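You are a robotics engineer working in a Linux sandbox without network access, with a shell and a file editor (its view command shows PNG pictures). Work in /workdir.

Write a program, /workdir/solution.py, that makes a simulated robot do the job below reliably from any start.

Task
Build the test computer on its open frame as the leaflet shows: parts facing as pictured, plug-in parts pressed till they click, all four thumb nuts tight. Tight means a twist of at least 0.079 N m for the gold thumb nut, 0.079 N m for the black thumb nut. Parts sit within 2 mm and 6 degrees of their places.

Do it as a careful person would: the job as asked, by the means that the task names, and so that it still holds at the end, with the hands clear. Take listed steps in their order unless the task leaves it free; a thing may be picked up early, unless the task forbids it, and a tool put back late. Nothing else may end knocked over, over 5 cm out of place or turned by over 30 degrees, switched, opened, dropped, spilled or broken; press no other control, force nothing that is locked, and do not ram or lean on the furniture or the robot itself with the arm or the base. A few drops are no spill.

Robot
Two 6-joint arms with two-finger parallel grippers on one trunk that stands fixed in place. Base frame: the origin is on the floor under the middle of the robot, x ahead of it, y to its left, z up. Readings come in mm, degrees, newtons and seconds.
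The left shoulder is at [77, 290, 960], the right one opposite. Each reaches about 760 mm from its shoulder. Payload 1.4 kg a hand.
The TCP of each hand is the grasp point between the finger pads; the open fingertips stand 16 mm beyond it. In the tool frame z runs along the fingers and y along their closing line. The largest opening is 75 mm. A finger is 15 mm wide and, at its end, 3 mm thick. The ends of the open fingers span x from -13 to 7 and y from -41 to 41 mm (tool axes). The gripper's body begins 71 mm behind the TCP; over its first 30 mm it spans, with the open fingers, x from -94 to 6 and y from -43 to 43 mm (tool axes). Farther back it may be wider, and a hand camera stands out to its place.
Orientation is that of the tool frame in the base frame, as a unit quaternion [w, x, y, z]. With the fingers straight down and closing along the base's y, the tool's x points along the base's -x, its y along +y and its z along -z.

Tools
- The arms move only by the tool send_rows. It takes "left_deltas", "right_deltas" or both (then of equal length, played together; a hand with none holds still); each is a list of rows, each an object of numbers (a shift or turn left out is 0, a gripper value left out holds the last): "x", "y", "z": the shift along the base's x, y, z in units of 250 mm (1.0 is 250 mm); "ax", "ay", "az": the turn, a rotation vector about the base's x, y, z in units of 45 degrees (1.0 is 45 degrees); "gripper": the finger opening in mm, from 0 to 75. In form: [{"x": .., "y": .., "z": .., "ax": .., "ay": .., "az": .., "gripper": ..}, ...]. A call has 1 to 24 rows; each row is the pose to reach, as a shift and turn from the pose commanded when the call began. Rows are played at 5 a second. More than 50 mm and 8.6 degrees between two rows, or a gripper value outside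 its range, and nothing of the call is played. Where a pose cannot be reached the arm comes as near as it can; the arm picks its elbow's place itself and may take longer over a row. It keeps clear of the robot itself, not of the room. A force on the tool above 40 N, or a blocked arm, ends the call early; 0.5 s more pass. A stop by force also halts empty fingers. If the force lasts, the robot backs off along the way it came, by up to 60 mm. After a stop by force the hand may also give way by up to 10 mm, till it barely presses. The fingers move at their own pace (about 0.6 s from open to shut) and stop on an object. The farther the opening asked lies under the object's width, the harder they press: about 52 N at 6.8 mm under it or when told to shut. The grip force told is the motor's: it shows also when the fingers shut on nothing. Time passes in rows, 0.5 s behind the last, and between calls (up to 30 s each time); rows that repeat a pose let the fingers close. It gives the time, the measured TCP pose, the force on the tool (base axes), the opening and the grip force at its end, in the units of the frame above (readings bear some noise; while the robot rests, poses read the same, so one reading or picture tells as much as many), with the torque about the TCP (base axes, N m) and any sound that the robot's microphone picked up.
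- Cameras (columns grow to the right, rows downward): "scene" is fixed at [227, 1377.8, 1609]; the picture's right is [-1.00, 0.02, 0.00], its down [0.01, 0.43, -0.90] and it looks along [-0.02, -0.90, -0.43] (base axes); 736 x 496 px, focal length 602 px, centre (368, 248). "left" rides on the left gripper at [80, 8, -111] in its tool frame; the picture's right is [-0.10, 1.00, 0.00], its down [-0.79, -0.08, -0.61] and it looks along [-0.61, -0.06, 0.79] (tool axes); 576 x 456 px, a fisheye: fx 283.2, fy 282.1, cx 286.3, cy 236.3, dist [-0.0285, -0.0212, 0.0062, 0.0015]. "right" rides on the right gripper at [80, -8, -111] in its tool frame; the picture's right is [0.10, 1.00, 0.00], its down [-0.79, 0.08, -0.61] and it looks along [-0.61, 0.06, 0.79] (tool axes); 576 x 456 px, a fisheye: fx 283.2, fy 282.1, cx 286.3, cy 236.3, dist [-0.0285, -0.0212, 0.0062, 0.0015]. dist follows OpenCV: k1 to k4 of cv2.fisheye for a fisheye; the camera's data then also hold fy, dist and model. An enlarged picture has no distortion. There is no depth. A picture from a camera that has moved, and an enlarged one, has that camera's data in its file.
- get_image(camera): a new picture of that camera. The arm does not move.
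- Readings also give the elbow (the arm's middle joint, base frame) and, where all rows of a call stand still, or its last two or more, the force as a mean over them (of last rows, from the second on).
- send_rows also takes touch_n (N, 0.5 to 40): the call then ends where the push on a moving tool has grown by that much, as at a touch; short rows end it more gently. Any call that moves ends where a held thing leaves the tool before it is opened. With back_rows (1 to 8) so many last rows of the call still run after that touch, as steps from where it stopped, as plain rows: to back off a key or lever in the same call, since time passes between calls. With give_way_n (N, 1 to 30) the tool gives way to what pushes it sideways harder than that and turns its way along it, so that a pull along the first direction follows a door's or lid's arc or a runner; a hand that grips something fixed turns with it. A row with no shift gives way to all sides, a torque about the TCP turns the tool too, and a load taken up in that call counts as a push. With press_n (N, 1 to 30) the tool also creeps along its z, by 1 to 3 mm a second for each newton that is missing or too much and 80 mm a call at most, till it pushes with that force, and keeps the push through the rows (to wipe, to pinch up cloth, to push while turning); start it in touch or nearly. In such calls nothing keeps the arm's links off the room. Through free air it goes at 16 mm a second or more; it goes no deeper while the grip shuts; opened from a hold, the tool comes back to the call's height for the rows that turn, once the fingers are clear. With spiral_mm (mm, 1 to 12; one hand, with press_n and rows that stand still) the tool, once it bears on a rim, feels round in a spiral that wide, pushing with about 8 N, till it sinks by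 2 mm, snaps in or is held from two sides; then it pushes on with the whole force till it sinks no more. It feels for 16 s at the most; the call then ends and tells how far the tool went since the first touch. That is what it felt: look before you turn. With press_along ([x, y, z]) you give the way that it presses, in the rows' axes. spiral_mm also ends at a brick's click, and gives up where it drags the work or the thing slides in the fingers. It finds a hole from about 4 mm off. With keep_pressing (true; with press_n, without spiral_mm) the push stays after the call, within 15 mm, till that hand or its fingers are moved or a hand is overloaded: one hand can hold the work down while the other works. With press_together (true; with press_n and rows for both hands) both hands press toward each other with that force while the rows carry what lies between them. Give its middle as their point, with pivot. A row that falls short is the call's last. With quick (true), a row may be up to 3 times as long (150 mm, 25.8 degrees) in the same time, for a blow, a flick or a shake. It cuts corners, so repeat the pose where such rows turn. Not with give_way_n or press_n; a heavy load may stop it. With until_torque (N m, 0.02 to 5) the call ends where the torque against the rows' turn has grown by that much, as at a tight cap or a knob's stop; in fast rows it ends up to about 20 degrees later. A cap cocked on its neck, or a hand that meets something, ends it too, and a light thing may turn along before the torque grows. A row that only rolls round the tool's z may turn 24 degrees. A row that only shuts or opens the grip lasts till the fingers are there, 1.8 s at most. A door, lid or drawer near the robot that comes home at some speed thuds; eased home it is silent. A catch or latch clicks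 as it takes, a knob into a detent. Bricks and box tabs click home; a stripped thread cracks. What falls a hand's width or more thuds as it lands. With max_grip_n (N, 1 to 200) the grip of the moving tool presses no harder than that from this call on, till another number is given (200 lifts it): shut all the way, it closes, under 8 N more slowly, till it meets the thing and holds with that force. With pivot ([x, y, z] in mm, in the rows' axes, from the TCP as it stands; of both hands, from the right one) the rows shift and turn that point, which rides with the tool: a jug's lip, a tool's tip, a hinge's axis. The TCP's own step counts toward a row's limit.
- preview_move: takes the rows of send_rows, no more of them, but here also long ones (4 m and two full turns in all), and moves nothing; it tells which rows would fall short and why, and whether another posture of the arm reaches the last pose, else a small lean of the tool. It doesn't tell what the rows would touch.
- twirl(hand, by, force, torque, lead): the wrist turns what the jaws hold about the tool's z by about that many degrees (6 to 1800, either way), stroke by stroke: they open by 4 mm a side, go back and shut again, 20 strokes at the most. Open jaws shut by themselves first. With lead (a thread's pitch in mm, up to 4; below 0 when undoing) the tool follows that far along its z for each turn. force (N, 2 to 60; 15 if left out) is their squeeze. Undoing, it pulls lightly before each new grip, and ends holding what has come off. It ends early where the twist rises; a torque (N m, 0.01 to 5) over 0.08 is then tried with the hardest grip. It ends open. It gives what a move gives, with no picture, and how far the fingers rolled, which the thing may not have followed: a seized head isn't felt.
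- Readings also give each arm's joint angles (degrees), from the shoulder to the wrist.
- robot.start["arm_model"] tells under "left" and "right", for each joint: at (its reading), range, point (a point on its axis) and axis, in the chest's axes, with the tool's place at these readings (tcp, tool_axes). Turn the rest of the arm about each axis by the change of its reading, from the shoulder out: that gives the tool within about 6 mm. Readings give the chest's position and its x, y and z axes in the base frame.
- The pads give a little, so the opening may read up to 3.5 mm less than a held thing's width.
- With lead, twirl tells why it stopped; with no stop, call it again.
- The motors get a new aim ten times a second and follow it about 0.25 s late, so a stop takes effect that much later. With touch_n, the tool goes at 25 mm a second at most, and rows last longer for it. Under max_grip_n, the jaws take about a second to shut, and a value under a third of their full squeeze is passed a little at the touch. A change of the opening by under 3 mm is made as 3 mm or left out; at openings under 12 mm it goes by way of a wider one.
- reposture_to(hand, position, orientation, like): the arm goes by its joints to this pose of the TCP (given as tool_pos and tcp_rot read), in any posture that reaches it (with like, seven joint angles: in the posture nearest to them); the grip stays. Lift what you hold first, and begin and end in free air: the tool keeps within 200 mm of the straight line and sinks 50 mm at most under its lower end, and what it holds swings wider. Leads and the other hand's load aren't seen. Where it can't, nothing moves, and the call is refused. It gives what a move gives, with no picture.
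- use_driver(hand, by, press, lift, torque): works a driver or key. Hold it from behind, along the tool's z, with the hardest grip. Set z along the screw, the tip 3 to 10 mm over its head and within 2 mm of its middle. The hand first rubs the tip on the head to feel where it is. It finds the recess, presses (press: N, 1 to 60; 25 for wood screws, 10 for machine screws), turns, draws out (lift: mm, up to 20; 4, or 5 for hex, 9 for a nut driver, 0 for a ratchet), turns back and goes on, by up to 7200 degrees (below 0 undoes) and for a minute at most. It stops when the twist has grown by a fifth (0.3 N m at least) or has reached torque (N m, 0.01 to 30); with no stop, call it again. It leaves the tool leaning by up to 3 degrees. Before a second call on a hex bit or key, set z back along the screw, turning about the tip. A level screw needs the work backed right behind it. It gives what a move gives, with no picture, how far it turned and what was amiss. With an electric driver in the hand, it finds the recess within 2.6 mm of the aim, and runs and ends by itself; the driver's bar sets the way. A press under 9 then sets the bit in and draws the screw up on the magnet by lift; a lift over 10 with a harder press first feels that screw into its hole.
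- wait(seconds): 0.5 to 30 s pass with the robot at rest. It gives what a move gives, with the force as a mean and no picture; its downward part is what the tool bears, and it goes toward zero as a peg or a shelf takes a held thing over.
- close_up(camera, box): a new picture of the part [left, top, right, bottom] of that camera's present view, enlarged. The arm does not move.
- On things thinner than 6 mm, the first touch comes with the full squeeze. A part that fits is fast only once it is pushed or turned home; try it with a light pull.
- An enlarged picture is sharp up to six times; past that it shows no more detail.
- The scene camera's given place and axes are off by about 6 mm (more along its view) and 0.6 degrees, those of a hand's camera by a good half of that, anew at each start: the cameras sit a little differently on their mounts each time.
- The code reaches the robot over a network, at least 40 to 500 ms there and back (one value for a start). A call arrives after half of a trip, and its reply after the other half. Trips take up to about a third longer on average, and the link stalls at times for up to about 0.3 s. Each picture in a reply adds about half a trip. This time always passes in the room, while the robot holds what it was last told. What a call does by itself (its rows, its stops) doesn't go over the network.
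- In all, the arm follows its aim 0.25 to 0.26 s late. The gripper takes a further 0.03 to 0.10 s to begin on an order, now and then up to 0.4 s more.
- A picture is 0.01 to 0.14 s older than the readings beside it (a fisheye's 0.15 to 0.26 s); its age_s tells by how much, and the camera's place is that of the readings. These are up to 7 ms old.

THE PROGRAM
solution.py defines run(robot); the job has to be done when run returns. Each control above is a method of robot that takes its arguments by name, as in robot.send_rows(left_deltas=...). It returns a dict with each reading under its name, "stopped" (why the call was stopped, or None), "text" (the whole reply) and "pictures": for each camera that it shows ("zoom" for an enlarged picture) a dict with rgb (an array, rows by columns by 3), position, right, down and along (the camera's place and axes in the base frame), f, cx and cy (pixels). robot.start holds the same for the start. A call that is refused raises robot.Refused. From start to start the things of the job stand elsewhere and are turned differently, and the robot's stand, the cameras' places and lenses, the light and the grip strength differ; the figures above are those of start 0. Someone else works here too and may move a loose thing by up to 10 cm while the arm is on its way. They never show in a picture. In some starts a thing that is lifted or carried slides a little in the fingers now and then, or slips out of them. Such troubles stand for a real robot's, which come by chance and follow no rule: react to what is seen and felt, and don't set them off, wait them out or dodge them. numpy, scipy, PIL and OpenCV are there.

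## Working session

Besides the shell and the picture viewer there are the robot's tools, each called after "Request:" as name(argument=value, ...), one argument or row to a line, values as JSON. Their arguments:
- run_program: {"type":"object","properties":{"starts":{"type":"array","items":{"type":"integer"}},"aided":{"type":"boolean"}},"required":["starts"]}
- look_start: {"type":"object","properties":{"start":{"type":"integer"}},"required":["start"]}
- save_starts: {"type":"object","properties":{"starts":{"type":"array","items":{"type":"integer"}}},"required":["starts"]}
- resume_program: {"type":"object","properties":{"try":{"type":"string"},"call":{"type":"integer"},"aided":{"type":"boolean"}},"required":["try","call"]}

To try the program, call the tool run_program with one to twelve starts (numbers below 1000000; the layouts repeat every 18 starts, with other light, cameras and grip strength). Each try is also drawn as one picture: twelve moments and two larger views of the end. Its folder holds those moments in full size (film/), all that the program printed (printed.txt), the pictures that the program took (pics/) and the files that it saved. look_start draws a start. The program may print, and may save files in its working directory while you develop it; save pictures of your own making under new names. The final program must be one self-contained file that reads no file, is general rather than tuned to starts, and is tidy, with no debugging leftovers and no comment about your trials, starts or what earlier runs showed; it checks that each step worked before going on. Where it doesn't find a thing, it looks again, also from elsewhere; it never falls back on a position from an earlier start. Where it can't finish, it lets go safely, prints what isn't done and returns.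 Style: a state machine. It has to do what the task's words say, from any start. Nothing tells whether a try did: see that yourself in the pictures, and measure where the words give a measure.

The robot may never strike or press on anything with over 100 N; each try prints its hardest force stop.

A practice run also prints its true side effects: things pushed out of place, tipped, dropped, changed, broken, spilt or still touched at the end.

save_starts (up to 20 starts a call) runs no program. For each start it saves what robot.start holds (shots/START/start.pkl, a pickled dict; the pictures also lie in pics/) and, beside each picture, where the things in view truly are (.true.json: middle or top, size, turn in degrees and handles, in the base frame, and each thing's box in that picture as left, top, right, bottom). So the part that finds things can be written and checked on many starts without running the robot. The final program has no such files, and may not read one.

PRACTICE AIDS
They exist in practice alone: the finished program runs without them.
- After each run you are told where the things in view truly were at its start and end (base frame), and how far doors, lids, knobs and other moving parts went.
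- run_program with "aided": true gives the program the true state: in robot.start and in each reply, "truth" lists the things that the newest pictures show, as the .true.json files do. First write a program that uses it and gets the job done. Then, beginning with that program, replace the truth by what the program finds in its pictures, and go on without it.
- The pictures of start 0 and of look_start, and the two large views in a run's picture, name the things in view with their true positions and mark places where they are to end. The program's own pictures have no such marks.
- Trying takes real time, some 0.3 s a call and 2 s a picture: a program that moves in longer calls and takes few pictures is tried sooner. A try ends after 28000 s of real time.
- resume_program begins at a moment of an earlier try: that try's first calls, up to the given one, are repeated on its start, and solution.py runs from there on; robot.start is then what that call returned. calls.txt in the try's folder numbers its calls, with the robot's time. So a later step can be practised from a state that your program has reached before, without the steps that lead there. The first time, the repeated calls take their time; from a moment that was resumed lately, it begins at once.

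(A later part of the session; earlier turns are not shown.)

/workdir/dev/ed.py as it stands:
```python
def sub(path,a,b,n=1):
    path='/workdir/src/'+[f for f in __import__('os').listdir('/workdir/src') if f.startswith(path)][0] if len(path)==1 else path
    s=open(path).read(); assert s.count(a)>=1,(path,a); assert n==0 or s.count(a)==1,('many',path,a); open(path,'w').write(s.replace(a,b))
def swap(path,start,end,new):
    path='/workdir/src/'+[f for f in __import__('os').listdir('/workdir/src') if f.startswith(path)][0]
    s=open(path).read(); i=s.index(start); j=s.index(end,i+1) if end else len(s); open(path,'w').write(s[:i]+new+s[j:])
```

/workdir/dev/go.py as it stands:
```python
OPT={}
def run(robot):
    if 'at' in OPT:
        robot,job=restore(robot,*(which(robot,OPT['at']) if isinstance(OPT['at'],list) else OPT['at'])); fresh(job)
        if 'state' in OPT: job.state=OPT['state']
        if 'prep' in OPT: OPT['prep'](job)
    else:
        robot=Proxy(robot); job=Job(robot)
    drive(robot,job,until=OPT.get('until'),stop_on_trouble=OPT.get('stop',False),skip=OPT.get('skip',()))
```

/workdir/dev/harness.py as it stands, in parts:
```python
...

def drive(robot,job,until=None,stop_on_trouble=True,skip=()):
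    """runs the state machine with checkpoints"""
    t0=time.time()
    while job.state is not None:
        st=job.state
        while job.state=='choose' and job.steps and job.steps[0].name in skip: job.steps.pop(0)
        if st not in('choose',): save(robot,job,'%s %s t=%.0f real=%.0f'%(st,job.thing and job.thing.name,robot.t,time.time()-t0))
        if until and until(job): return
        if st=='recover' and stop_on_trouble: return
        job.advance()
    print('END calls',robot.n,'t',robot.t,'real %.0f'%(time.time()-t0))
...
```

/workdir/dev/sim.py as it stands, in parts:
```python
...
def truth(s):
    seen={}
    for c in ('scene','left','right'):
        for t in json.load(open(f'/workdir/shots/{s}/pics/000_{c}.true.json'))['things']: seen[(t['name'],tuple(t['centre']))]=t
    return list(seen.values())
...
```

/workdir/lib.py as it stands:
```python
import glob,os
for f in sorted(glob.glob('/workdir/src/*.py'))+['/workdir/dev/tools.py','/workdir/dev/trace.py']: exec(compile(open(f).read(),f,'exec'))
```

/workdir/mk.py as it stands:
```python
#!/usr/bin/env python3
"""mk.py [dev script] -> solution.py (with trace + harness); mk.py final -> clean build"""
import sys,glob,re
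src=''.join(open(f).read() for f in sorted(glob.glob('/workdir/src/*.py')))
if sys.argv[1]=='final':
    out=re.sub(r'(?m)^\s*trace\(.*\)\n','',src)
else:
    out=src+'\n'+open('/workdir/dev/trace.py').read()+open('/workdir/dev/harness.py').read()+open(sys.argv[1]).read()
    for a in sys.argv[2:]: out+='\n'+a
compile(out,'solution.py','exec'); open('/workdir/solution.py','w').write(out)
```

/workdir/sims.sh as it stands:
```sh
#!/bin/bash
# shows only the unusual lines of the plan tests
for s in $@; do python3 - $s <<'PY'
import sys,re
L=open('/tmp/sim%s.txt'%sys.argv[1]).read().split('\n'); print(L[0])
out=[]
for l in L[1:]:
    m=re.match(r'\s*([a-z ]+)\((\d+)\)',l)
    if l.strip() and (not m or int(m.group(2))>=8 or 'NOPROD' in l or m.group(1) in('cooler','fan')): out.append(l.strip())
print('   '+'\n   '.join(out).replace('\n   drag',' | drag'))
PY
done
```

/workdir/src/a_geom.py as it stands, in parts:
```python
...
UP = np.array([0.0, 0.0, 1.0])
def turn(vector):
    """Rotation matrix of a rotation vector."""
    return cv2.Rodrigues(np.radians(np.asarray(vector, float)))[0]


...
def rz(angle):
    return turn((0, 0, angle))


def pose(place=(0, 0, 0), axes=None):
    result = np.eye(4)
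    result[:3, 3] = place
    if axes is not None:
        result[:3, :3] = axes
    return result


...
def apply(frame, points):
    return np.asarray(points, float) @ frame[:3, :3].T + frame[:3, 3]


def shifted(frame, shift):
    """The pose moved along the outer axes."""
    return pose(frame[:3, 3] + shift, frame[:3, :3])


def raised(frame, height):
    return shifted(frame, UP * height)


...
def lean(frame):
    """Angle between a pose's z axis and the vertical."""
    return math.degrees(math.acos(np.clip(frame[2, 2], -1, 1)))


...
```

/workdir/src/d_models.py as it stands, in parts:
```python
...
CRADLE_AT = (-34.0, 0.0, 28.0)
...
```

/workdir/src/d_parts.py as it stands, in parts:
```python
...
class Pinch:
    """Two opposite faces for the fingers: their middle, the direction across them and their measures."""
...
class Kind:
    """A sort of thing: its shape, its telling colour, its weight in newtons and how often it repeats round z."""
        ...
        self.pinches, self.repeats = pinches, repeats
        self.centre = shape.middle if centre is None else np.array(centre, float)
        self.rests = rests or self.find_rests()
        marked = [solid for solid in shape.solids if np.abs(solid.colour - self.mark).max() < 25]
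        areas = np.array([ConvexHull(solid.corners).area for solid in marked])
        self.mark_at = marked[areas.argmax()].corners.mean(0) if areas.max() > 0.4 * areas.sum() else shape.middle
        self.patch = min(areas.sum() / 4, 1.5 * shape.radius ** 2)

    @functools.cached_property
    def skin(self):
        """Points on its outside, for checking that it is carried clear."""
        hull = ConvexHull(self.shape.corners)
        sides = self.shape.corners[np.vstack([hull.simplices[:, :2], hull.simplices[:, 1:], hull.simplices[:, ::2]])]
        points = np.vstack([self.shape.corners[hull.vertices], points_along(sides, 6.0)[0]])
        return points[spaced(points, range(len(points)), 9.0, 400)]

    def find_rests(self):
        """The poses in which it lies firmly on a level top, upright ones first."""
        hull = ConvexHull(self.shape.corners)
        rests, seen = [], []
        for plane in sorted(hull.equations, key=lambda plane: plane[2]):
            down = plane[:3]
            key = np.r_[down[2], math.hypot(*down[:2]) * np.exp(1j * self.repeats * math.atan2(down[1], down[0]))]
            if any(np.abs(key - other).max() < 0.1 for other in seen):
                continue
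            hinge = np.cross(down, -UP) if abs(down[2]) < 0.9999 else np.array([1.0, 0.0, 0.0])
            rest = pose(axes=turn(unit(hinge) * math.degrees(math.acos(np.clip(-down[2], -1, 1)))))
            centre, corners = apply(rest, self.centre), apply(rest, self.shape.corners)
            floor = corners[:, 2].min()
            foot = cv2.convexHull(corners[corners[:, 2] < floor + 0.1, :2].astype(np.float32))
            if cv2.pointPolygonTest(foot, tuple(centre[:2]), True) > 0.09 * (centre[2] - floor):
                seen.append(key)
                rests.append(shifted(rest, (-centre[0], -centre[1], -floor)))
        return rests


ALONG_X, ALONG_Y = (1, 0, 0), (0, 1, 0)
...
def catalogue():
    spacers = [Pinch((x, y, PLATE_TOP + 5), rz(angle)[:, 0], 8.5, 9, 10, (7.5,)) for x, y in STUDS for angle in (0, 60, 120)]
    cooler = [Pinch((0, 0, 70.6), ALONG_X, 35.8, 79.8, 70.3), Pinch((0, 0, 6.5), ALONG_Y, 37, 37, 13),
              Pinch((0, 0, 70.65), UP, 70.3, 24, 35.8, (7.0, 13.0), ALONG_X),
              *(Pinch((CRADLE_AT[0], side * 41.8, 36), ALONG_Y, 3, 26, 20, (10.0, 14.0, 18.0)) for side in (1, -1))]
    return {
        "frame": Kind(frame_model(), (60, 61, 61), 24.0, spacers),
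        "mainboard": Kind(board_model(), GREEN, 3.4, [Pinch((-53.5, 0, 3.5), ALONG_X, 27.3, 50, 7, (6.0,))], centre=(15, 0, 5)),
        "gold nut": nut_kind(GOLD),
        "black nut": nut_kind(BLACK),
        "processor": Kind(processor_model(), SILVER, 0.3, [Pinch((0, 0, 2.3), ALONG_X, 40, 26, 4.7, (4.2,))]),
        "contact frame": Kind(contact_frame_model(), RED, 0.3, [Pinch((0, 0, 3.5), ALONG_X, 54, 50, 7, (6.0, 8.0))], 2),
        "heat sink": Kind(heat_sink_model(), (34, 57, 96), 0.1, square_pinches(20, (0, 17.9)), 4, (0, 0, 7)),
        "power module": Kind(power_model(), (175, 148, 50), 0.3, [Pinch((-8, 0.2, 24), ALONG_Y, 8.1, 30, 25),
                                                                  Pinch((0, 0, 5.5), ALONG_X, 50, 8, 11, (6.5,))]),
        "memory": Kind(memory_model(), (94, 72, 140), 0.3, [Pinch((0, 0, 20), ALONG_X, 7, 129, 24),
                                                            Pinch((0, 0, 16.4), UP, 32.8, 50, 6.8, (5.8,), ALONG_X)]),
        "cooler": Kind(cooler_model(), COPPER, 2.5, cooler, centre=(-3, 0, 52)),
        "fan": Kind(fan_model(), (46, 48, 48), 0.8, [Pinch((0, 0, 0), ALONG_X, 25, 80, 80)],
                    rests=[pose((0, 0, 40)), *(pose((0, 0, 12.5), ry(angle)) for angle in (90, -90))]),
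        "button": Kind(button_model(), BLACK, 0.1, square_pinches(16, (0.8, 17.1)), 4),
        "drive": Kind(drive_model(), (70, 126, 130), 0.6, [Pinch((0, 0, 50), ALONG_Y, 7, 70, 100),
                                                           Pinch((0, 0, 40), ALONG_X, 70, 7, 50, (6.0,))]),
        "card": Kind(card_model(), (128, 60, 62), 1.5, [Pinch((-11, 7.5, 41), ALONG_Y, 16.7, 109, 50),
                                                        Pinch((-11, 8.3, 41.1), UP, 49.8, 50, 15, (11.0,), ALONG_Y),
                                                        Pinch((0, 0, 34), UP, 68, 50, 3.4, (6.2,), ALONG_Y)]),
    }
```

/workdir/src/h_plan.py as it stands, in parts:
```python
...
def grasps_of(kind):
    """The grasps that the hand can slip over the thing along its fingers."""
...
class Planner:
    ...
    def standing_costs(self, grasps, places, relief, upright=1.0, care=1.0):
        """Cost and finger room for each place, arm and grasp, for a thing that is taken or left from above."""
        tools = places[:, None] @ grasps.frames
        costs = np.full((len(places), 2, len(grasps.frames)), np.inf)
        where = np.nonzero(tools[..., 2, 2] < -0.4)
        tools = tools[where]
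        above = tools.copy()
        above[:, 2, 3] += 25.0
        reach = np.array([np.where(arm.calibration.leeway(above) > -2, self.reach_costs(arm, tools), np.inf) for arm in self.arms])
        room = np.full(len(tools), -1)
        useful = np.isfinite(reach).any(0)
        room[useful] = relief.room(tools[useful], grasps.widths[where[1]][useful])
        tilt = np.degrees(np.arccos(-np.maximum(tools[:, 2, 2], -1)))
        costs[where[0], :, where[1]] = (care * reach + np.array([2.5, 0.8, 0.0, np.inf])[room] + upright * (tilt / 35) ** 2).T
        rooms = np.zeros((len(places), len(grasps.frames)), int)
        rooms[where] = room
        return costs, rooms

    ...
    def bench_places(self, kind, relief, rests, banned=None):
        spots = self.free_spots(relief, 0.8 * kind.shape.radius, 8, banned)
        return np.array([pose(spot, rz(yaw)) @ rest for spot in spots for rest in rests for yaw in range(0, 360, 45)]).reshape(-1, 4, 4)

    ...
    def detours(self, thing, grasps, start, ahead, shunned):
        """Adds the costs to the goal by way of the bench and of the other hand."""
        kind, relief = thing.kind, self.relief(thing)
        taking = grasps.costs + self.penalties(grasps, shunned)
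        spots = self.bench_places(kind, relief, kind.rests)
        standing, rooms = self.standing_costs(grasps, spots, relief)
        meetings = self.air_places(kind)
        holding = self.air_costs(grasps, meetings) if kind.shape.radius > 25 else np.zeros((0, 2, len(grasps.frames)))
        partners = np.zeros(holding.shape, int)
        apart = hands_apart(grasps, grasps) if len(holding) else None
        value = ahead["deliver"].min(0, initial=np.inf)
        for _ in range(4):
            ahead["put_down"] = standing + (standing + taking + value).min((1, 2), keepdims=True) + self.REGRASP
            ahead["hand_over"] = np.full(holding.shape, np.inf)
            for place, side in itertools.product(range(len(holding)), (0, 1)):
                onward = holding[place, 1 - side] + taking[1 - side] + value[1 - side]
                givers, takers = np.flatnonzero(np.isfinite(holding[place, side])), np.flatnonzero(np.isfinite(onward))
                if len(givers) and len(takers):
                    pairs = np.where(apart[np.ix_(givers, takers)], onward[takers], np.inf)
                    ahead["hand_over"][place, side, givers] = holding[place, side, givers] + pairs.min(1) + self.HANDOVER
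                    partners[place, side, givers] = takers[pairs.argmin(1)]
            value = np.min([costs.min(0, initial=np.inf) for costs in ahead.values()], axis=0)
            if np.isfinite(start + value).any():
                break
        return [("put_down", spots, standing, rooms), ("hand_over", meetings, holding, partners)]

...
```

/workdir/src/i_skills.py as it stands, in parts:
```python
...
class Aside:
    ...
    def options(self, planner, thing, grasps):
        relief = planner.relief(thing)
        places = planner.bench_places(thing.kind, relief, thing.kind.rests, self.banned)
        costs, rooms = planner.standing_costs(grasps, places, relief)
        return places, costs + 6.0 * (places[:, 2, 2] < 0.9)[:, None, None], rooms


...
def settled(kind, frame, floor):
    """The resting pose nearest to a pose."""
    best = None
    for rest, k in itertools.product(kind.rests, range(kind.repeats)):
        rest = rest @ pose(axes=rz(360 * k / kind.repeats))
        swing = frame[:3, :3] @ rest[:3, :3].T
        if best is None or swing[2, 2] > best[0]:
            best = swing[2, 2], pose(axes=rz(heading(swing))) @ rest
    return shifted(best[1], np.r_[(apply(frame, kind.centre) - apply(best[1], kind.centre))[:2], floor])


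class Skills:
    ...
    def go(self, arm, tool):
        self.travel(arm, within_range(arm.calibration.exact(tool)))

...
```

```bash
cd /workdir && export OMP_NUM_THREADS=1; cat > /tmp/t1.py <<'E'
import sys; sys.argv=['x']
exec(open('/workdir/dev/sim.py').read().split("if __name__")[0])
for s in range(18):
    T=truth(s)
    print(s,[(t['name'][:8],np.round(t['centre']).tolist(),round(t['yaw']),round(t['tilt']),t['size']) for t in T if 'button' in t['name'] or 'contact' in t['name']][:2])
print([t for t in truth(4) if 'button' in t['name']])
K=catalogue()
for n,k in K.items():
    g=grasps_of(k); print(n,len(g.frames),sorted(set(g.widths.tolist())),[round(lean(r)) for r in k.rests])
E
python3 /tmp/t1.py; ls runs/042_start11 | head -30; grep -i -A8 "moving\|joint" runs/042_start11/*.txt | head -20
```

```text
0 [('contact ', [436.0, 363.0, 757.0], -90, 20, [102.0, 54.0, 7.0]), ('start bu', [358.0, 32.0, 748.0], 87, 90, [16.0, 16.0, 21.0])]
1 [('contact ', [418.0, 364.0, 759.0], -89, 0, [102.0, 54.0, 7.0]), ('start bu', [404.0, 59.0, 748.0], 116, 90, [16.0, 16.0, 21.0])]
2 [('contact ', [465.0, 215.0, 759.0], -90, 0, [102.0, 54.0, 7.0]), ('start bu', [434.0, 31.0, 748.0], -67, 90, [16.0, 16.0, 21.0])]
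3 [('contact ', [482.0, 361.0, 758.0], -87, 22, [102.0, 54.0, 7.0]), ('start bu', [748.0, 275.0, 748.0], -97, 90, [16.0, 16.0, 21.0])]
4 [('contact ', [371.0, 266.0, 759.0], -92, 0, [102.0, 54.0, 7.0]), ('start bu', [623.0, 2.0, 748.0], 107, 90, [16.0, 16.0, 21.0])]
5 [('contact ', [465.0, 310.0, 759.0], -90, 0, [102.0, 54.0, 7.0]), ('start bu', [522.0, -359.0, 748.0], -139, 90, [16.0, 16.0, 21.0])]
6 [('contact ', [365.0, 260.0, 759.0], -90, 0, [102.0, 54.0, 7.0]), ('start bu', [308.0, -82.0, 748.0], 54, 90, [16.0, 16.0, 21.0])]
7 [('contact ', [475.0, 408.0, 759.0], -89, 0, [102.0, 54.0, 7.0]), ('start bu', [414.0, -208.0, 748.0], 95, 90, [16.0, 16.0, 21.0])]
8 [('contact ', [465.0, 210.0, 759.0], -90, 0, [102.0, 54.0, 7.0]), ('start bu', [425.0, -13.0, 748.0], -114, 90, [16.0, 16.0, 21.0])]
9 [('contact ', [477.0, 257.0, 759.0], -90, 0, [102.0, 54.0, 7.0]), ('start bu', [423.0, 52.0, 748.0], 74, 90, [16.0, 16.0, 21.0])]
10 [('contact ', [365.0, 360.0, 759.0], -90, 0, [102.0, 54.0, 7.0]), ('start bu', [341.0, 128.0, 748.0], -52, 90, [16.0, 16.0, 21.0])]
11 [('contact ', [365.0, 210.0, 759.0], -90, 0, [102.0, 54.0, 7.0]), ('start bu', [308.0, -140.0, 748.0], 5, 90, [16.0, 16.0, 21.0])]
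12 [('contact ', [415.0, 310.0, 759.0], -90, 0, [102.0, 54.0, 7.0]), ('start bu', [550.0, -56.0, 748.0], -180, 90, [16.0, 16.0, 21.0])]
13 [('contact ', [415.0, 310.0, 759.0], -90, 0, [102.0, 54.0, 7.0]), ('start bu', [344.0, -304.0, 748.0], 76, 90, [16.0, 16.0, 21.0])]
14 [('contact ', [434.0, 413.0, 758.0], -90, 22, [102.0, 54.0, 7.0]), ('start bu', [358.0, 185.0, 748.0], 137, 90, [16.0, 16.0, 21.0])]
15 [('contact ', [415.0, 260.0, 759.0], -90, 0, [102.0, 54.0, 7.0]), ('start bu', [680.0, -193.0, 748.0], 33, 90, [16.0, 16.0, 21.0])]
16 [('contact ', [469.0, 314.0, 759.0], -92, 0, [102.0, 54.0, 7.0]), ('start bu', [421.0, 215.0, 748.0], -110, 90, [16.0, 16.0, 21.0])]
17 [('contact ', [415.0, 260.0, 759.0], -90, 0, [102.0, 54.0, 7.0]), ('start bu', [399.0, 159.0, 748.0], 117, 90, [16.0, 16.0, 21.0])]
[{'name': 'start button module', 'centre': [623.0, 2.0, 748.0], 'size': [16.0, 16.0, 21.0], 'yaw': 107.0, 'tilt': 90, 'foot_top_z': [740.0, 756.0], 'box': [348, 297, 355, 308]}]
frame 116 [8.5] [0]
mainboard 16 [27.3] [0, 171]
gold nut 1056 [13.5] [0, 90, 180]
black nut 1056 [13.5] [0, 90, 180]
processor 20 [40.0] [0, 180]
contact frame 96 [54.0] [0, 90, 180]
heat sink 216 [20.0] [0, 90, 180]
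power module 172 [8.1, 50.0] [0, 90, 90]
memory 425 [7.0, 32.8] [90, 90, 180]
cooler 423 [35.8, 37.0] [0, 40, 90, 90, 90, 118, 180]
fan 696 [25.0] [0, 90, 90]
button 176 [16.0] [0, 90, 180]
drive 768 [7.0, 70.0] [90, 90, 90, 90]
card 469 [16.7, 49.8, 68.0] [90, 90, 90, 169]
calls.txt
ck0068.pkl
ck0068.txt
film
film.png
m001.jpg
m002.jpg
m003.jpg
m004.jpg
m005.jpg
m006.jpg
m007.jpg
m008.jpg
m009.jpg
m010.jpg
m011.jpg
m012.jpg
m013.jpg
m014.jpg
m015.jpg
m016.jpg
m017.jpg
m018.jpg
m019.jpg
m020.jpg
m021.jpg
m022.jpg
m023.jpg
m024.jpg
m025.jpg
```

```bash
cd /workdir && cp -r src old/src_1200 && cat > /tmp/e.py <<'E'
exec(open('dev/ed.py').read())
D,P='/workdir/src/d_parts.py','/workdir/src/h_plan.py'
sub(D,'''    def find_rests(self):''','''    @functools.cached_property
    def stands(self):
        """The poses in which it may be left. A small thing may also be left leaning, to fall onto its foot."""
        turns = [pose(axes=rz(360 * k / self.repeats)) for k in range(self.repeats * (self.repeats <= 4))]
        stands = [rest @ each for rest in self.rests for each in ([pose()] if rest[2, 2] > 0.99 else turns) if rest[2, 2] > -0.9]
        leaning = [pose(axes=turn(21.0 * rz(angle)[:, 0])) for angle in range(0, 360, 90) if self.shape.radius < 20]
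        return stands, [raised(frame, -apply(frame, self.shape.corners)[:, 2].min()) for frame in leaning]

    def find_rests(self):''')
sub(D,'''              Pinch((0, 0, 70.65), UP, 70.3, 24, 35.8, (7.0, 13.0), ALONG_X),
              *(Pinch((CRADLE_AT[0], side * 41.8, 36), ALONG_Y, 3, 26, 20, (10.0, 14.0, 18.0)) for side in (1, -1))]''',
'''              *(Pinch((x, side * 41.8, 39), ALONG_Y, 3, 26, 14, (10.0, 12.0)) for x in (-28, -30, -32) for side in (1, -1))]''')
sub(P,'''        spots = self.bench_places(kind, relief, kind.rests)
        standing, rooms = self.standing_costs(grasps, spots, relief)
''','''        firm, leaning = kind.stands
        spots = self.bench_places(kind, relief, firm + leaning)
        standing, rooms = self.standing_costs(grasps, spots, relief)
        after = np.arange(len(spots)).reshape(-1, len(firm + leaning), 8)
        after[:, len(firm):] = after[:, :1]
''')
sub(P,'''standing + (standing + taking + value).min((1, 2), keepdims=True) + self.REGRASP''','''standing + (standing + taking + value).min((1, 2), keepdims=True)[after.ravel()] + self.REGRASP''')
sub(P,'''+ upright * (tilt / 35) ** 2).T''','''+ upright * (tilt / 35) ** 2
                                        + (upright - 1) * (tilt / 35) ** 4).T''')
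sub('i','''thing.kind.rests, self.banned)
        costs, rooms = planner.standing_costs(grasps, places, relief)
        return places, costs + 6.0 * (places[:, 2, 2] < 0.9)[:, None, None], rooms''','''thing.kind.stands[0], self.banned)
        costs, rooms = planner.standing_costs(grasps, places, relief)
        return places, costs + 6.0 * (places[:, 2, 2] < 0.9)[:, None, None], rooms''')
sub('i','''    """The resting pose nearest to a pose."""''','''    """The resting pose into which a thing falls from a pose close to it."""''')
sub('i','''    return shifted(best[1], np.r_[(apply(frame, kind.centre) - apply(best[1], kind.centre))[:2], floor])''',
'''    lowest = kind.shape.corners[apply(frame, kind.shape.corners)[:, 2].argmin()]
    return shifted(best[1], np.r_[(apply(frame, lowest) - apply(best[1], lowest))[:2], floor])''')
E
python3 /tmp/e.py; export OMP_NUM_THREADS=1; python3 /tmp/t1.py | tail -14; (python3 dev/sim.py 4 15 & python3 dev/sim.py 11 16; wait); cat /tmp/sim4.txt; ./sims.sh 11 15 16
```

```text
frame 116 [8.5] [0]
mainboard 16 [27.3] [0, 171]
gold nut 1056 [13.5] [0, 90, 180]
black nut 1056 [13.5] [0, 90, 180]
processor 20 [40.0] [0, 180]
contact frame 96 [54.0] [0, 90, 180]
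heat sink 216 [20.0] [0, 90, 180]
power module 172 [8.1, 50.0] [0, 90, 90]
memory 425 [7.0, 32.8] [90, 90, 180]
cooler 437 [3.0, 35.8, 37.0] [0, 40, 90, 90, 90, 118, 180]
fan 696 [25.0] [0, 90, 90]
button 176 [16.0] [0, 90, 180]
drive 768 [7.0, 70.0] [90, 90, 90, 90]
card 469 [16.7, 49.8, 68.0] [90, 90, 90, 169]
L4 59s frame@[433.  48.]

  heat sink(2): pick w20 r0/112 down@500,-230 l0 r0/78 
  gold nut(3): pick w14 r15/53 down@500,-180 l0 r15/86 draw35 
  mainboard(5): pick w27 l0/96 SEAT l0/89 gap5 
  gold nut(9): pick w14 l30/48 SEAT l30/141 gap7 stroke240 tilt0 
  gold nut(3): pick w14 r0/76 SEAT r0/76 gap7 stroke220 tilt0 
  processor(5): pick w40 l0/125 SEAT l0/63 gap5 
  contact frame(4): pick w54 l0/122 SEAT l0/63 gap5 
  heat sink(10): pick w20 r30/71 SEAT r30/63 gap7 prod l0/89 
  black nut(3): pick w14 l0/89 SEAT l0/67 gap7 stroke220 tilt0 
  black nut(4): pick w14 l15/143 SEAT l15/72 gap7 stroke220 tilt10 
  power module(3): pick w8 r15/131 SEAT r15/79 gap7 prod r10/67 
  memory(3): pick w7 r3/120 SEAT r0/59 gap7 prod l0/82 
  memory(5): pick w7 r3/123 SEAT r0/66 gap3 prod l0/87 
  cooler(24): pick w37 r17/83 over r80/142 -> w36 l56/68 SEAT l-15/92 gap7 prod l10/62 
  drag fan [12. 28.] o54 r0/116 tip@-167,-654 h90 flip-90 r20/97 [choose 10s] 
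  fan(22): pick w25 r0/114 [choose 12s] down@420,-420 l0 r0/105 
  fan(8): pick w25 r15/103 SEAT r15/53 gap7 prod l10/74 
  drag button [-38. -32.] o0 l30/53 
  button(35): pick w16 r30/56 down@360,-419 l90 r30/128 
  button(19): pick w16 r-30/92 down@360,-430 l21 r39/128 
  button(4): pick w16 r-6/110 SEAT r15/104 gap7 prod r0/84 
  drive(3): pick w7 r15/99 SEAT r15/81 gap7 prod r10/54 
  card(10): pick w17 r30/122 SEAT r30/46 gap7 prod l10/86
L11 45s frame@[434.  -2.]
   processor(8): pick w40 l15/125 SEAT l15/67 gap5
   heat sink(11): pick w20 r30/41 SEAT r30/75 gap7 prod l0/77 | drag cooler [ 40. -22.] o0 r30/81 | drag cooler [ 10. -40.] o0 r-30/66 | drag cooler [ -5. -50.] o0 r-30/54 | drag cooler [-20. -30.] o0 r-30/57 | drag cooler [-60. -15.] o0 r30/61 | drag cooler [-85.   0.] o0 r-15/61
   cooler(30): pick w37 r10/49 over r-57/95 -> w36 l76/148 SEAT l-15/83 gap7 prod l10/42
   fan(6): pick w25 r15/95 SEAT r15/65 gap7 prod l10/60
   button(20): pick w16 r-30/139 down@400,-470 l21 r39/118
L15 73s frame@[447.  37.]
   drag black nut [-120.    6.] o0 r30/73
   heat sink(10): pick w20 r30/114 SEAT r30/60 gap7 prod l0/82
   black nut(8): pick w14 r15/64 SEAT r15/61 gap7 stroke220 tilt10
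   cooler(21): pick w3 r45/96 SEAT r45/85 gap3 prod l10/52 | drag fan [-36. -70.] o0 r55/53 | drag fan [-30. -60.] o0 r45/51 | drag fan [-20. -70.] o0 r45/46 | drag fan [-30. -30.] o54 r55/53 | drag fan [-40. -10.] o54 r45/60 | drag fan [-125.    0.] o54 r30/53 | drag fan [-55.   5.] o54 r0/72 tip@-111,-654 h90 flip-90 r20/60 [choose 9s]
   fan(22): pick w25 r0/80 down@420,-420 l0 r0/105
   fan(8): pick w25 r15/103 SEAT r15/51 gap7 prod l10/66 | drag button [-10.  38.] o0 r30/56 | drag button [-5. 40.] o0 r30/60 | drag button [-40.  10.] o0 r30/54 | drag button [-85.   0.] o0 r30/62
   button(30): pick w16 r0/48 down@430,-420 l90 r0/90
   button(14): pick w16 r60/154 SEAT r-30/118 gap7 prod r-10/109
   card(9): pick w17 r30/108 SEAT r30/48 gap7 prod l10/80
L16 128s frame@[500.  99.]
   button(19): pick w16 l45/147 down@440,-20 l21 l-24/54
   mainboard(9): pick w27 l-15/52 SEAT l-15/49 gap5 | drag gold nut [ 3. 47.] o0 l0/108 | drag gold nut [ 0. 30.] o0 l0/103 | drag gold nut [ 30. -15.] o0 l0/100 | drag gold nut [30.  0.] o0 l0/94 | drag gold nut [-30.   0.] o0 l0/83 | drag gold nut [30.  0.] o0 l0/94 | drag gold nut [-30.   0.] o0 l0/83 | drag gold nut [30.  0.] o0 l0/94 | drag gold nut [-30.   0.] o0 l0/83 | drag gold nut [30.  0.] o0 l0/94 | drag gold nut [-30.   0.] o0 l0/83 | drag gold nut [30.  0.] o0 l0/94 | drag gold nut [-30.   0.] o0 l0/83 | drag gold nut [30.  0.] o0 l0/94 | drag gold nut [-30.   0.] o0 l0/83 | drag gold nut [30.  0.] o0 l0/94 | drag gold nut [-30.   0.] o0 l0/83 | drag gold nut [30.  0.] o0 l0/94 | drag gold nut [-30.   0.] o0 l0/83 | drag gold nut [30.  0.] o0 l0/94 | drag gold nut [-30.   0.] o0 l0/83 | drag gold nut [30.  0.] o0 l0/94 | drag gold nut [-30.   0.] o0 l0/83 | drag gold nut [30.  0.] o0 l0/94
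   !!! coax gold nut: the gold nut cannot be got hold of
   gold nut(24): pick w14 r0/93 down@430,-40 l0 r0/80
   gold nut(10): pick w14 l30/89 SEAT l30/57 gap7 stroke120 tilt20
   heat sink(9): pick w20 r30/113 SEAT r30/64 gap7 prod l20/61
   black nut(8): pick w14 r30/116 SEAT r30/60 gap7 stroke120 tilt30
```

```bash
cd /workdir && cat > /tmp/e.py <<'E'
exec(open('dev/ed.py').read())
sub('/workdir/dev/harness.py','''def drive(robot,job,until=None,stop_on_trouble=True,skip=()):''','''def drive(robot,job,until=None,stop_on_trouble=True,skip=(),patience=99):''')
sub('/workdir/dev/harness.py','''        st=job.state
''','''        st=job.state
        if st=='choose' and job.troubles>=patience and job.steps:
            s=job.steps.pop(0); print('!!!! GIVING UP',s.name); job.troubles,job.searches,job.coaxings,job.shunned,job.start_afresh=0,0,0,[],True
            if s.name=='cooler': job.steps.pop(0)
''')
sub('/workdir/dev/go.py',"skip=OPT.get('skip',()))","skip=OPT.get('skip',()),patience=OPT.get('patience',99))")
sub('/workdir/dev/sim.py','n<150','n<400')
E
python3 /tmp/e.py; ./mk.py dev/go.py "OPT.update(patience=3)"
export OMP_NUM_THREADS=1; nohup nice -n 19 python3 dev/sim.py 0 1 2 3 5 6 7 8 9 10 12 13 14 17 16 > /tmp/simlog.txt 2>&1 &
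```

```text
(no output)
```

Request:
run_program(
  starts=[4,11],
)

```text
start 4: the program ran to its end; ended at 4067 s after 1832 calls; force stops 0; side effects: none; picture: runs/043_start4/film.png
truly, at the start (base frame, mm): open test frame middle [456.0, 22.0, 756.0], turned -89.0 degrees; bare mainboard middle [515.0, 295.0, 776.0], turned -90.0 degrees; desktop processor middle [365.0, 355.0, 758.0], turned -90.0 degrees; contact frame middle [371.0, 266.0, 759.0], turned -92.0 degrees; black thumb nut middle [309.0, 239.0, 747.0], turned 68.0 degrees; purple memory module middle [349.0, -210.0, 760.0], turned -90.0 degrees; gold thumb nut middle [316.0, 162.0, 747.0], turned -166.0 degrees; black thumb nut middle [300.0, -47.0, 747.0], turned -15.0 degrees; purple memory module middle [390.0, -210.0, 760.0], turned -90.0 degrees; chipset heat sink middle [324.0, -89.0, 749.0], turned 57.0 degrees; start button module middle [623.0, 2.0, 748.0], turned 107.0 degrees; plug-in power module middle [370.0, -327.0, 763.0], turned -90.0 degrees; tower cooler middle [547.0, -393.0, 769.0], turned 98.0 degrees; cooler fan middle [335.0, -436.0, 752.0], turned 166.0 degrees; slim graphics card middle [515.0, -330.0, 783.0], turned -90.0 degrees; test drive middle [495.0, -273.0, 794.0], turned -90.0 degrees
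truly, at the end (base frame, mm): open test frame middle [446.0, 55.0, 756.0], turned -92.0 degrees; bare mainboard middle [447.0, 75.0, 777.0], turned -92.0 degrees; contact frame middle [462.0, 63.0, 772.0], turned -92.0 degrees; gold thumb nut middle [366.0, 0.0, 770.0], turned 88.0 degrees; black thumb nut middle [461.0, 21.0, 783.0], turned -60.0 degrees; purple memory module middle [349.0, -210.0, 760.0], turned -90.0 degrees; gold thumb nut middle [372.0, 156.0, 770.0], turned 149.0 degrees; black thumb nut middle [464.0, 105.0, 783.0], turned 57.0 degrees; purple memory module middle [660.0, 360.0, 743.0], turned 0.0 degrees; chipset heat sink middle [433.0, -421.0, 749.0], turned 134.0 degrees; start button module middle [380.0, -41.0, 762.0], turned 88.0 degrees; plug-in power module middle [439.0, -305.0, 763.0], turned -46.0 degrees; tower cooler middle [447.0, 63.0, 825.0], turned -92.0 degrees; cooler fan middle [335.0, -436.0, 752.0], turned 166.0 degrees; slim graphics card middle [515.0, -329.0, 783.0], turned -90.0 degrees; test drive middle [477.0, -47.0, 803.0], turned -92.0 degrees
10.4  0.   0.2  1.8] @[ 562.  -322.8  761. ]
== checkpoint 1780 search drive t=3970 real=5865
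== checkpoint 1783 search drive t=3979 real=5871
411 iden card          BAD q0.33 s0.33 c0.34 n348 su3.3 tw[15.4  2.7 -3.5  8.4 10.7 -2.3] @[ 501.3 -333.9  811.7]
412 iden black nut     BAD q0.35 s0.30 c0.41 n84 su2.6 tw[ -3.6   4.5  -2.6   0.2  -0.  -10.7] @[373.  119.  766.9]
413 iden black nut     BAD q0.34 s0.28 c0.41 n89 su2.5 tw[ -3.2   1.3  -0.7   0.1  -0.1 -11. ] @[373.5 115.9 768.8]
== checkpoint 1790 search drive t=3986 real=5889
== checkpoint 1792 search drive t=3998 real=5894
414 iden black nut     BAD q0.36 s0.25 c0.50 n188 su3.6 tw[ -3.1   0.4   3.9  -0.1   0.3 -21.9] @[ 260.4 -302.8  750.5]
415 iden black nut     BAD q0.35 s0.24 c0.51 n95 su4.2 tw[ -4.6   1.6  -6.3  -0.    1.4 -21.8] @[ 265.9 -294.9  740.1]
== checkpoint 1796 search drive t=4002 real=5902
416 iden black nut     BAD q0.34 s0.25 c0.47 n99 su2.8 tw[ 4.2 -1.2 -2.3 -0.1  0.1  4.5] @[394.1  92.7 773.1]
417 iden black nut     BAD q0.35 s0.26 c0.46 n98 su3.0 tw[ 4.9 -1.4 -4.1 -0.1  0.1  5.1] @[394.8  92.6 771.2]
== checkpoint 1801 search drive t=4012 real=5914
418 iden black nut     BAD q0.27 s0.19 c0.39 n45 su1.6 tw[ 3.4 -2.8 -4.4  0.1  0.3  8.6] @[ 474.5 -276.1  739.6]
419 iden black nut     BAD q0.23 s0.18 c0.30 n53 su1.6 tw[-0.4  1.4  5.1  0.1 -0.  -1.8] @[ 470.9 -271.8  749.1]
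== checkpoint 1808 search drive t=4023 real=5929
420 iden black nut     BAD q0.31 s0.18 c0.51 n242 su3.5 tw[  2.3   4.    0.3   0.   -0.3 -12.5] @[383.1  36.5 769.6]
421 iden black nut     BAD q0.32 s0.18 c0.55 n129 su2.1 tw[ 1.1 -0.7 -7.8 -0.  -0.   5.5] @[388.2  39.9 769.7]
== checkpoint 1815 search drive t=4034 real=5944
== checkpoint 1824 search drive t=4048 real=5958
422 iden black nut     BAD q0.29 s0.31 c0.27 n54 su2.7 tw[ -0.3   4.2   4.5  -0.1  -0.4 -22.8] @[526.4 107.7 761.6]
423 iden black nut     BAD q0.34 s0.34 c0.35 n89 su1.3 tw[ 0.7  1.8  1.6 -0.  -0.4 -1.9] @[514.3 108.3 758.6]
== checkpoint 1831 search drive t=4059 real=5971
Trouble in 'search': no card is to be seen
== checkpoint 1831 recover drive t=4059 real=5971
== checkpoint 1831 search drive t=4059 real=5971
Trouble in 'search': no card is to be seen
== checkpoint 1831 recover drive t=4059 real=5971
== checkpoint 1831 search drive t=4059 real=5971
Trouble in 'search': no card is to be seen
== checkpoint 1831 recover drive t=4059 real=5971
!!!! GIVING UP card
== checkpoint 1831 finish drive t=4059 real=5971
END calls 1832 t 4066.5 real 5973

start 11: the program ran to its end; ended at 2368 s after 1024 calls; force stops 1, the hardest at 40 N; side effects: wpc memory1 is still touched; picture: runs/043_start11/film.png
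truly, at the start (base frame, mm): open test frame middle [505.0, -27.0, 756.0], turned -89.0 degrees; bare mainboard middle [515.0, 245.0, 776.0], turned -90.0 degrees; desktop processor middle [365.0, 305.0, 758.0], turned -90.0 degrees; contact frame middle [365.0, 210.0, 759.0], turned -90.0 degrees; gold thumb nut middle [314.0, -58.0, 747.0], turned 26.0 degrees; black thumb nut middle [340.0, 386.0, 747.0], turned 62.0 degrees; purple memory module middle [349.0, -260.0, 760.0], turned -90.0 degrees; gold thumb nut middle [357.0, -50.0, 747.0], turned 14.0 degrees; black thumb nut middle [311.0, -330.0, 747.0], turned -87.0 degrees; purple memory module middle [390.0, -260.0, 760.0], turned -90.0 degrees; chipset heat sink middle [648.0, -132.0, 749.0], turned 26.0 degrees; start button module middle [308.0, -140.0, 748.0], turned 5.0 degrees; plug-in power module middle [370.0, -376.0, 763.0], turned -90.0 degrees; tower cooler middle [616.0, -308.0, 768.0], turned -111.0 degrees; cooler fan middle [452.0, -230.0, 784.0], turned -90.0 degrees; slim graphics card middle [515.0, -380.0, 783.0], turned -90.0 degrees
truly, at the end (base frame, mm): open test frame middle [470.0, -14.0, 756.0], turned -82.0 degrees; bare mainboard middle [468.0, 6.0, 777.0], turned -82.0 degrees; desktop processor middle [485.0, -4.0, 768.0], turned -82.0 degrees; contact frame middle [485.0, -5.0, 772.0], turned -82.0 degrees; gold thumb nut middle [380.0, 72.0, 770.0], turned -4.0 degrees; black thumb nut middle [480.0, 38.0, 783.0], turned -66.0 degrees; purple memory module middle [349.0, -260.0, 760.0], turned -90.0 degrees; gold thumb nut middle [401.0, -82.0, 770.0], turned -162.0 degrees; black thumb nut middle [342.0, -84.0, 747.0], turned -31.0 degrees; purple memory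 module middle [391.0, -442.0, 991.0], turned 169.0 degrees; chipset heat sink middle [448.0, 57.0, 774.0], turned 7.0 degrees; start button module middle [308.0, -140.0, 748.0], turned 5.0 degrees; plug-in power module middle [351.0, -488.0, 759.0], turned -179.0 degrees; tower cooler middle [616.0, -308.0, 768.0], turned -111.0 degrees; cooler fan middle [452.0, -230.0, 784.0], turned -90.0 degrees; slim graphics card middle [515.0, -380.0, 783.0], turned -90.0 degrees
  ok  q0.58 s0.59 c0.57 n101 su2.2 tw[-0.7 -0.6 -1.  -0.2  0.2  0.1] @[458.4 -11.1 739. ]
288 meas memory        BAD q0.38 s0.40 c0.35 n56 su1.8 tw[ 0.2  0.2  0.1  0.  -0.  -0. ] @[ 511.3 -101.6  792.1]
289 meas memory        BAD q0.39 s0.43 c0.36 n51 su0.4 tw[ 0.3  0.4  0.4 -0.5 -0.  -0.1] @[ 511.3 -101.6  792.4]
Trouble in 'deliver': the memory is not seen where it should be
== checkpoint 983 recover memory t=2271 real=3917
choose memory hand_over left 27.81 48.8 [-0.05 -0.88 -0.47] [470.06  37.41 929.7 ]
== checkpoint 986 hand_over memory t=2278 real=3930
290 meas memory        ok  q0.42 s0.55 c0.32 n56 su2.6 tw[-5.7  7.9  3.5 -2.2 -1.9 -2.2] @[463.2  42.5 919.7]
291 meas memory        BAD q0.10 s0.07 c0.15 n565 su0.9 tw[-1.1  0.4 -1.1  0.1  0.2  0. ] @[462.   42.9 918.5]
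Trouble in 'hand_over': the left hand does not see the memory in the other one
== checkpoint 991 recover memory t=2289 real=3947
!!!! GIVING UP drive
choose memory hand_over left 26.29 48.8 [ 0.82 -0.49 -0.3 ] [408.75  20.45 933.06]
== checkpoint 994 hand_over memory t=2296 real=3957
292 meas memory        ok  q0.42 s0.43 c0.41 n72 su4.4 tw[-0.3 -0.1  0.  -0.2  0.3 -0.4] @[405.1  17.7 919.7]
293 meas memory        BAD q0.11 s0.08 c0.15 n600 su1.7 tw[ 1.9  1.5 -1.6  0.4 -0.1  0.2] @[407.2  19.3 918.1]
Trouble in 'hand_over': the left hand does not see the memory in the other one
== checkpoint 1000 recover memory t=2311 real=3981
choose memory hand_over left 16.15 23.0 [ 0.35 -0.48 -0.81] [393.51  27.13 927.05]
== checkpoint 1003 hand_over memory t=2318 real=3991
294 meas memory        ok  q0.44 s0.49 c0.40 n54 su3.7 tw[-0.3  0.9 -0.   0.1 -0.2  0.4] @[394.3  26.4 915.9]
295 meas memory        BAD q0.22 s0.16 c0.30 n284 su2.5 tw[-4.2  0.5 -4.3  0.1  0.8 -0.4] @[389.9  26.5 911.7]
Trouble in 'hand_over': the left hand does not see the memory in the other one
== checkpoint 1010 recover memory t=2334 real=4014
choose memory hand_over left 28.04 48.8 [-0.05 -0.88 -0.47] [470.06  37.41 929.7 ]
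== checkpoint 1013 hand_over memory t=2339 real=4023
296 meas memory        ok  q0.44 s0.54 c0.37 n54 su1.5 tw[-0.3  0.6  0.2 -0.  -0.   0.1] @[466.5  38.8 913.4]
297 meas memory        BAD q0.11 s0.09 c0.14 n560 su1.7 tw[-1.6 -0.8  2.5 -0.1  0.7  0.1] @[464.8  37.7 915.7]
Trouble in 'hand_over': the left hand does not see the memory in the other one
== checkpoint 1019 recover memory t=2353 real=4043
!!!! GIVING UP card
== checkpoint 1022 finish memory t=2359 real=4051
END calls 1024 t 2367.8 real 4063
```

```bash
cd /workdir; cat p.sh; grep -E "^Trouble|GIVING|^choose|^coax|^inspect" runs/043_start4/printed.txt | cut -c1-150 | head -150
```

```text
#!/bin/bash
# p.sh NNN [from-line] : printed log without good measurements
for d in runs/$1*; do echo "#### $d"; grep -v " meas .* ok \|^ \[" $d/printed.txt | tail -n +${2:-1} | cut -c1-${W:-140}; done
choose gold nut pick left 1.88 26.9 [ 0.01  0.01 -1.  ] [302.18 163.57 740.07]
choose gold nut deliver left 0.36 26.9 [-0.  0. -1.] [390.   320.   744.02]
choose heat sink pick right 1.94 33.4 [ 0.22 -0.14 -0.97] [310.81 -88.23 739.99]
choose heat sink deliver right 0.63 33.4 [ 0.26  0.   -0.97] [ 490. -150.  744.]
choose mainboard pick left 6.24 36.7 [-0.    0.26 -0.97] [501.49 295.85 761.53]
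choose mainboard deliver left 3.93 40.7 [ 0.    0.25 -0.97] [432.93  76.67 762.14]
inspect [0.37 0.36] -0.29 0.93
choose gold nut pick left 2.92 26.9 [ 0.  0. -1.] [391.2  320.5  744.02]
choose gold nut deliver left 0.73 26.9 [-0. -0. -1.] [357.88 157.79 762.39]
inspect [-0.02  0.13] 0.25 0.25
choose gold nut pick left 8.45 26.9 [ 0.47 -0.16 -0.87] [607.6   85.5  740.02]
choose gold nut deliver left 4.71 26.9 [ 0.36  0.34 -0.87] [352.7    1.67 762.71]
inspect [-0.02  0.3 ] 0.4 0.4
choose processor pick left 5.49 53.4 [ 0.01  0.   -1.  ] [351.62 355.63 755.99]
choose processor deliver left 2.15 49.4 [-0.01  0.   -1.  ] [448.95  64.37 765.95]
inspect [0.45 0.56] -0.33 -0.11
choose contact frame pick left 4.35 67.4 [ 0.01 -0.   -1.  ] [358.22 266.4  755.66]
choose contact frame deliver left 2.16 63.4 [-0.01 -0.   -1.  ] [448.86  64.3  768.04]
inspect [-0.09  0.36] 1.25 1.45
choose heat sink pick right 9.1 33.4 [ 0.5   0.   -0.87] [ 491.47 -151.19  744.  ]
choose heat sink deliver right 5.56 29.4 [ 0.01  0.5  -0.86] [421.87 130.04 763.23]
Trouble in 'deliver': the right arm was stopped: stopped in row 6 (right hand): the arm was blocked; the commanded pose is now the measured one
choose heat sink deliver right 5.56 29.4 [ 0.03  0.51 -0.86] [421.74 129.8  763.31]
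Trouble in 'deliver': the right arm was stopped: stopped in row 6 (right hand): the arm was blocked; the commanded pose is now the measured one
choose heat sink deliver right 1.08 33.4 [ 0.37  0.35 -0.86] [ 420. -420.  740.]
choose heat sink pick right 9.26 33.4 [ 0.35  0.35 -0.87] [ 418.02 -419.05  740.  ]
choose heat sink deliver right 7.65 29.4 [ 0.02  0.49 -0.87] [421.75 129.75 763.31]
Trouble in 'deliver': the right arm was stopped: stopped in row 6 (right hand): the arm was blocked; the commanded pose is now the measured one
!!!! GIVING UP heat sink
choose heat sink deliver right 1.05 33.4 [ 0.36  0.34 -0.87] [ 420. -420.  740.]
choose black nut pick left 3.03 26.9 [-0.    0.01 -1.  ] [284.5  -44.87 740.04]
choose black nut deliver left 1.43 26.9 [-0.01  0.01 -1.  ] [449.89 105.7  775.12]
Trouble in 'check': the black nut is not seen where it should be
choose black nut pick left 3.07 26.9 [ 0.  0. -1.] [448.82 105.78 775.25]
Trouble in 'pick': the black nut is not between the fingers
choose black nut pick left 3.08 26.9 [ 0.01 -0.02 -1.  ] [449.55 105.24 775.2 ]
choose black nut pick left 3.0 26.9 [ 0.  0. -1.] [293.61 239.7  740.04]
choose black nut deliver left 1.38 26.9 [-0.   -0.01 -1.  ] [449.22 105.76 775.21]
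Trouble in 'deliver': the black nut does not go into its place
!!!! GIVING UP black nut
choose black nut deliver left 1.15 22.9 [ 0.03  0.   -1.  ] [400.   300.   744.02]
choose black nut pick left 3.71 26.9 [ 0.13  0.22 -0.97] [397.58 302.51 744.02]
choose black nut deliver left 1.81 26.9 [ 0.26  0.06 -0.96] [446.38  21.7  775.11]
inspect [ 1.76 -4.67] -7.32 -7.32
Trouble in 'check': the black nut does not sit right
choose black nut pick left 7.46 18.9 [ 0.15 -0.03 -0.99] [441.78  20.05 767.81]
Trouble in 'search': the left arm was stopped: out of reach
Trouble in 'search': no black nut is to be seen
!!!! GIVING UP black nut
choose power module pick right 4.05 21.5 [ 0.25 -0.   -0.97] [ 355.66 -326.05  743.97]
Trouble in 'pick': the power module is not between the fingers
choose power module pick right 7.85 17.5 [ 0.25  0.01 -0.97] [ 354.94 -326.47  744.06]
Trouble in 'pick': the power module is not between the fingers
choose power module pick right 10.06 17.5 [ 0.25  0.01 -0.97] [ 354.96 -326.42  744.4 ]
choose power module deliver right 1.64 21.5 [ 0.26 -0.01 -0.96] [425.76   0.39 763.18]
Trouble in 'deliver': the power module is not seen where it should be
!!!! GIVING UP power module
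choose power module deliver right 0.51 21.5 [ 0.19  0.19 -0.96] [ 420.48 -310.48  744.  ]
choose memory pick right 2.66 20.4 [ 0.01  0.25 -0.97] [ 375.72 -208.56  743.93]
choose memory deliver right 1.91 20.4 [ 0.01  0.25 -0.97] [388.56  77.73 763.31]
Trouble in 'deliver': the memory does not go into its place
choose memory deliver right 2.44 20.4 [ 0.04  0.36 -0.93] [388.88  78.18 763.35]
Trouble in 'deliver': the memory does not go into its place
choose memory hand_over left 39.45 23.0 [ 0.15 -0.61 -0.78] [465.66  -7.04 923.25]
choose memory hand_over right 27.14 48.8 [ 0.22  0.87 -0.44] [432.13 -46.07 943.64]
Trouble in 'hand_over': the memory is not between the fingers
!!!! GIVING UP memory
choose memory hand_over right 27.17 48.8 [ 0.22  0.87 -0.44] [432.13 -46.07 943.64]
Trouble in 'hand_over': the memory is not between the fingers
choose memory hand_over right 13.62 23.0 [ 0.56  0.3  -0.77] [465.66  -7.04 923.25]
choose memory deliver right 1.58 20.4 [ 0.01  0.26 -0.96] [370.31  79.31 763.35]
Trouble in 'deliver': the memory does not go into its place
choose memory hand_over left 26.64 48.8 [ 0.38 -0.77 -0.51] [385.99  22.19 928.85]
Trouble in 'hand_over': the left hand does not see the memory in the other one
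!!!! GIVING UP memory
choose memory hand_over left 26.64 48.8 [ 0.38 -0.77 -0.51] [385.99  22.19 928.85]
Trouble in 'hand_over': the left hand does not see the memory in the other one
choose memory deliver right 2.07 20.4 [ 0.    0.26 -0.97] [449.22  64.63 769.78]
Trouble in 'deliver': the memory does not go into its place
choose memory hand_over left 26.86 48.8 [-0.08 -0.74 -0.67] [433.26  14.34 935.74]
choose memory deliver left 10.37 46.2 [ 0.5  -0.01 -0.87] [650.   376.45 743.42]
choose cooler pick right 24.52 46.4 [ 0.03  0.06 -1.  ] [ 495.22 -399.59  808.12]
choose cooler hand_over left 16.8 51.8 [-0.02 -0.83 -0.55] [433.11 -70.19 947.88]
choose cooler deliver left 2.96 49.2 [-0.01 -0.25 -0.97] [449.14  64.6  769.75]
inspect [-2.7  -0.28] 1.57 2.49
Trouble in 'check': the cooler does not sit right
!!!! GIVING UP cooler
choose button pick left 32.25 29.4 [ 0.2  -0.68 -0.71] [618.92  -4.78 747.88]
choose button
coax button drag right -37.43 0.0 [-14.65  26.39   0.  ] [603.03  19.89 747.8 ]
choose button pick left 27.09 29.4 [ 0.13 -0.69 -0.71] [606.89  20.87 747.9 ]
choose button
coax button drag left -36.34 0.0 [-20.58  14.84   0.  ] [586.84  34.61 747.84]
choose button pick left 22.85 21.4 [ 0.16 -0.69 -0.71] [583.18  32.37 747.83]
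choose button put_down left 16.56 29.4 [-0.   -0.4  -0.91] [400.   300.   746.58]
choose button pick left 3.74 29.4 [ 0.  0. -1.] [399.56 301.52 744.  ]
choose button deliver left 1.76 29.4 [-0.01  0.   -1.  ] [367.49 -39.92 750.8 ]
inspect [ 0.34 -0.26] -0.02 0.27
choose drive pick right 2.91 20.4 [ 0.25  0.   -0.97] [ 480.85 -271.65  744.1 ]
choose drive deliver right 1.59 20.4 [ 0.26 -0.01 -0.97] [464.06 -45.45 751.38]
Trouble in 'deliver': the drive does not go into its place
choose drive deliver right 2.18 16.4 [ 0.17 -0.02 -0.98] [464.16 -45.66 751.43]
inspect [-7.65  0.08] 2.0 5.36
Trouble in 'check': the drive does not sit right
choose drive pick right 3.0 20.4 [ 0.21 -0.01 -0.98] [456.58 -45.88 755.22]
choose drive deliver right 1.58 20.4 [ 0.26 -0.01 -0.97] [464.06 -45.89 751.48]
inspect [-7.16 -0.48] -0.38 3.42
Trouble in 'check': the drive does not sit right
!!!! GIVING UP drive
Trouble in 'search': no card is to be seen
Trouble in 'search': no card is to be seen
Trouble in 'search': no card is to be seen
!!!! GIVING UP card
```

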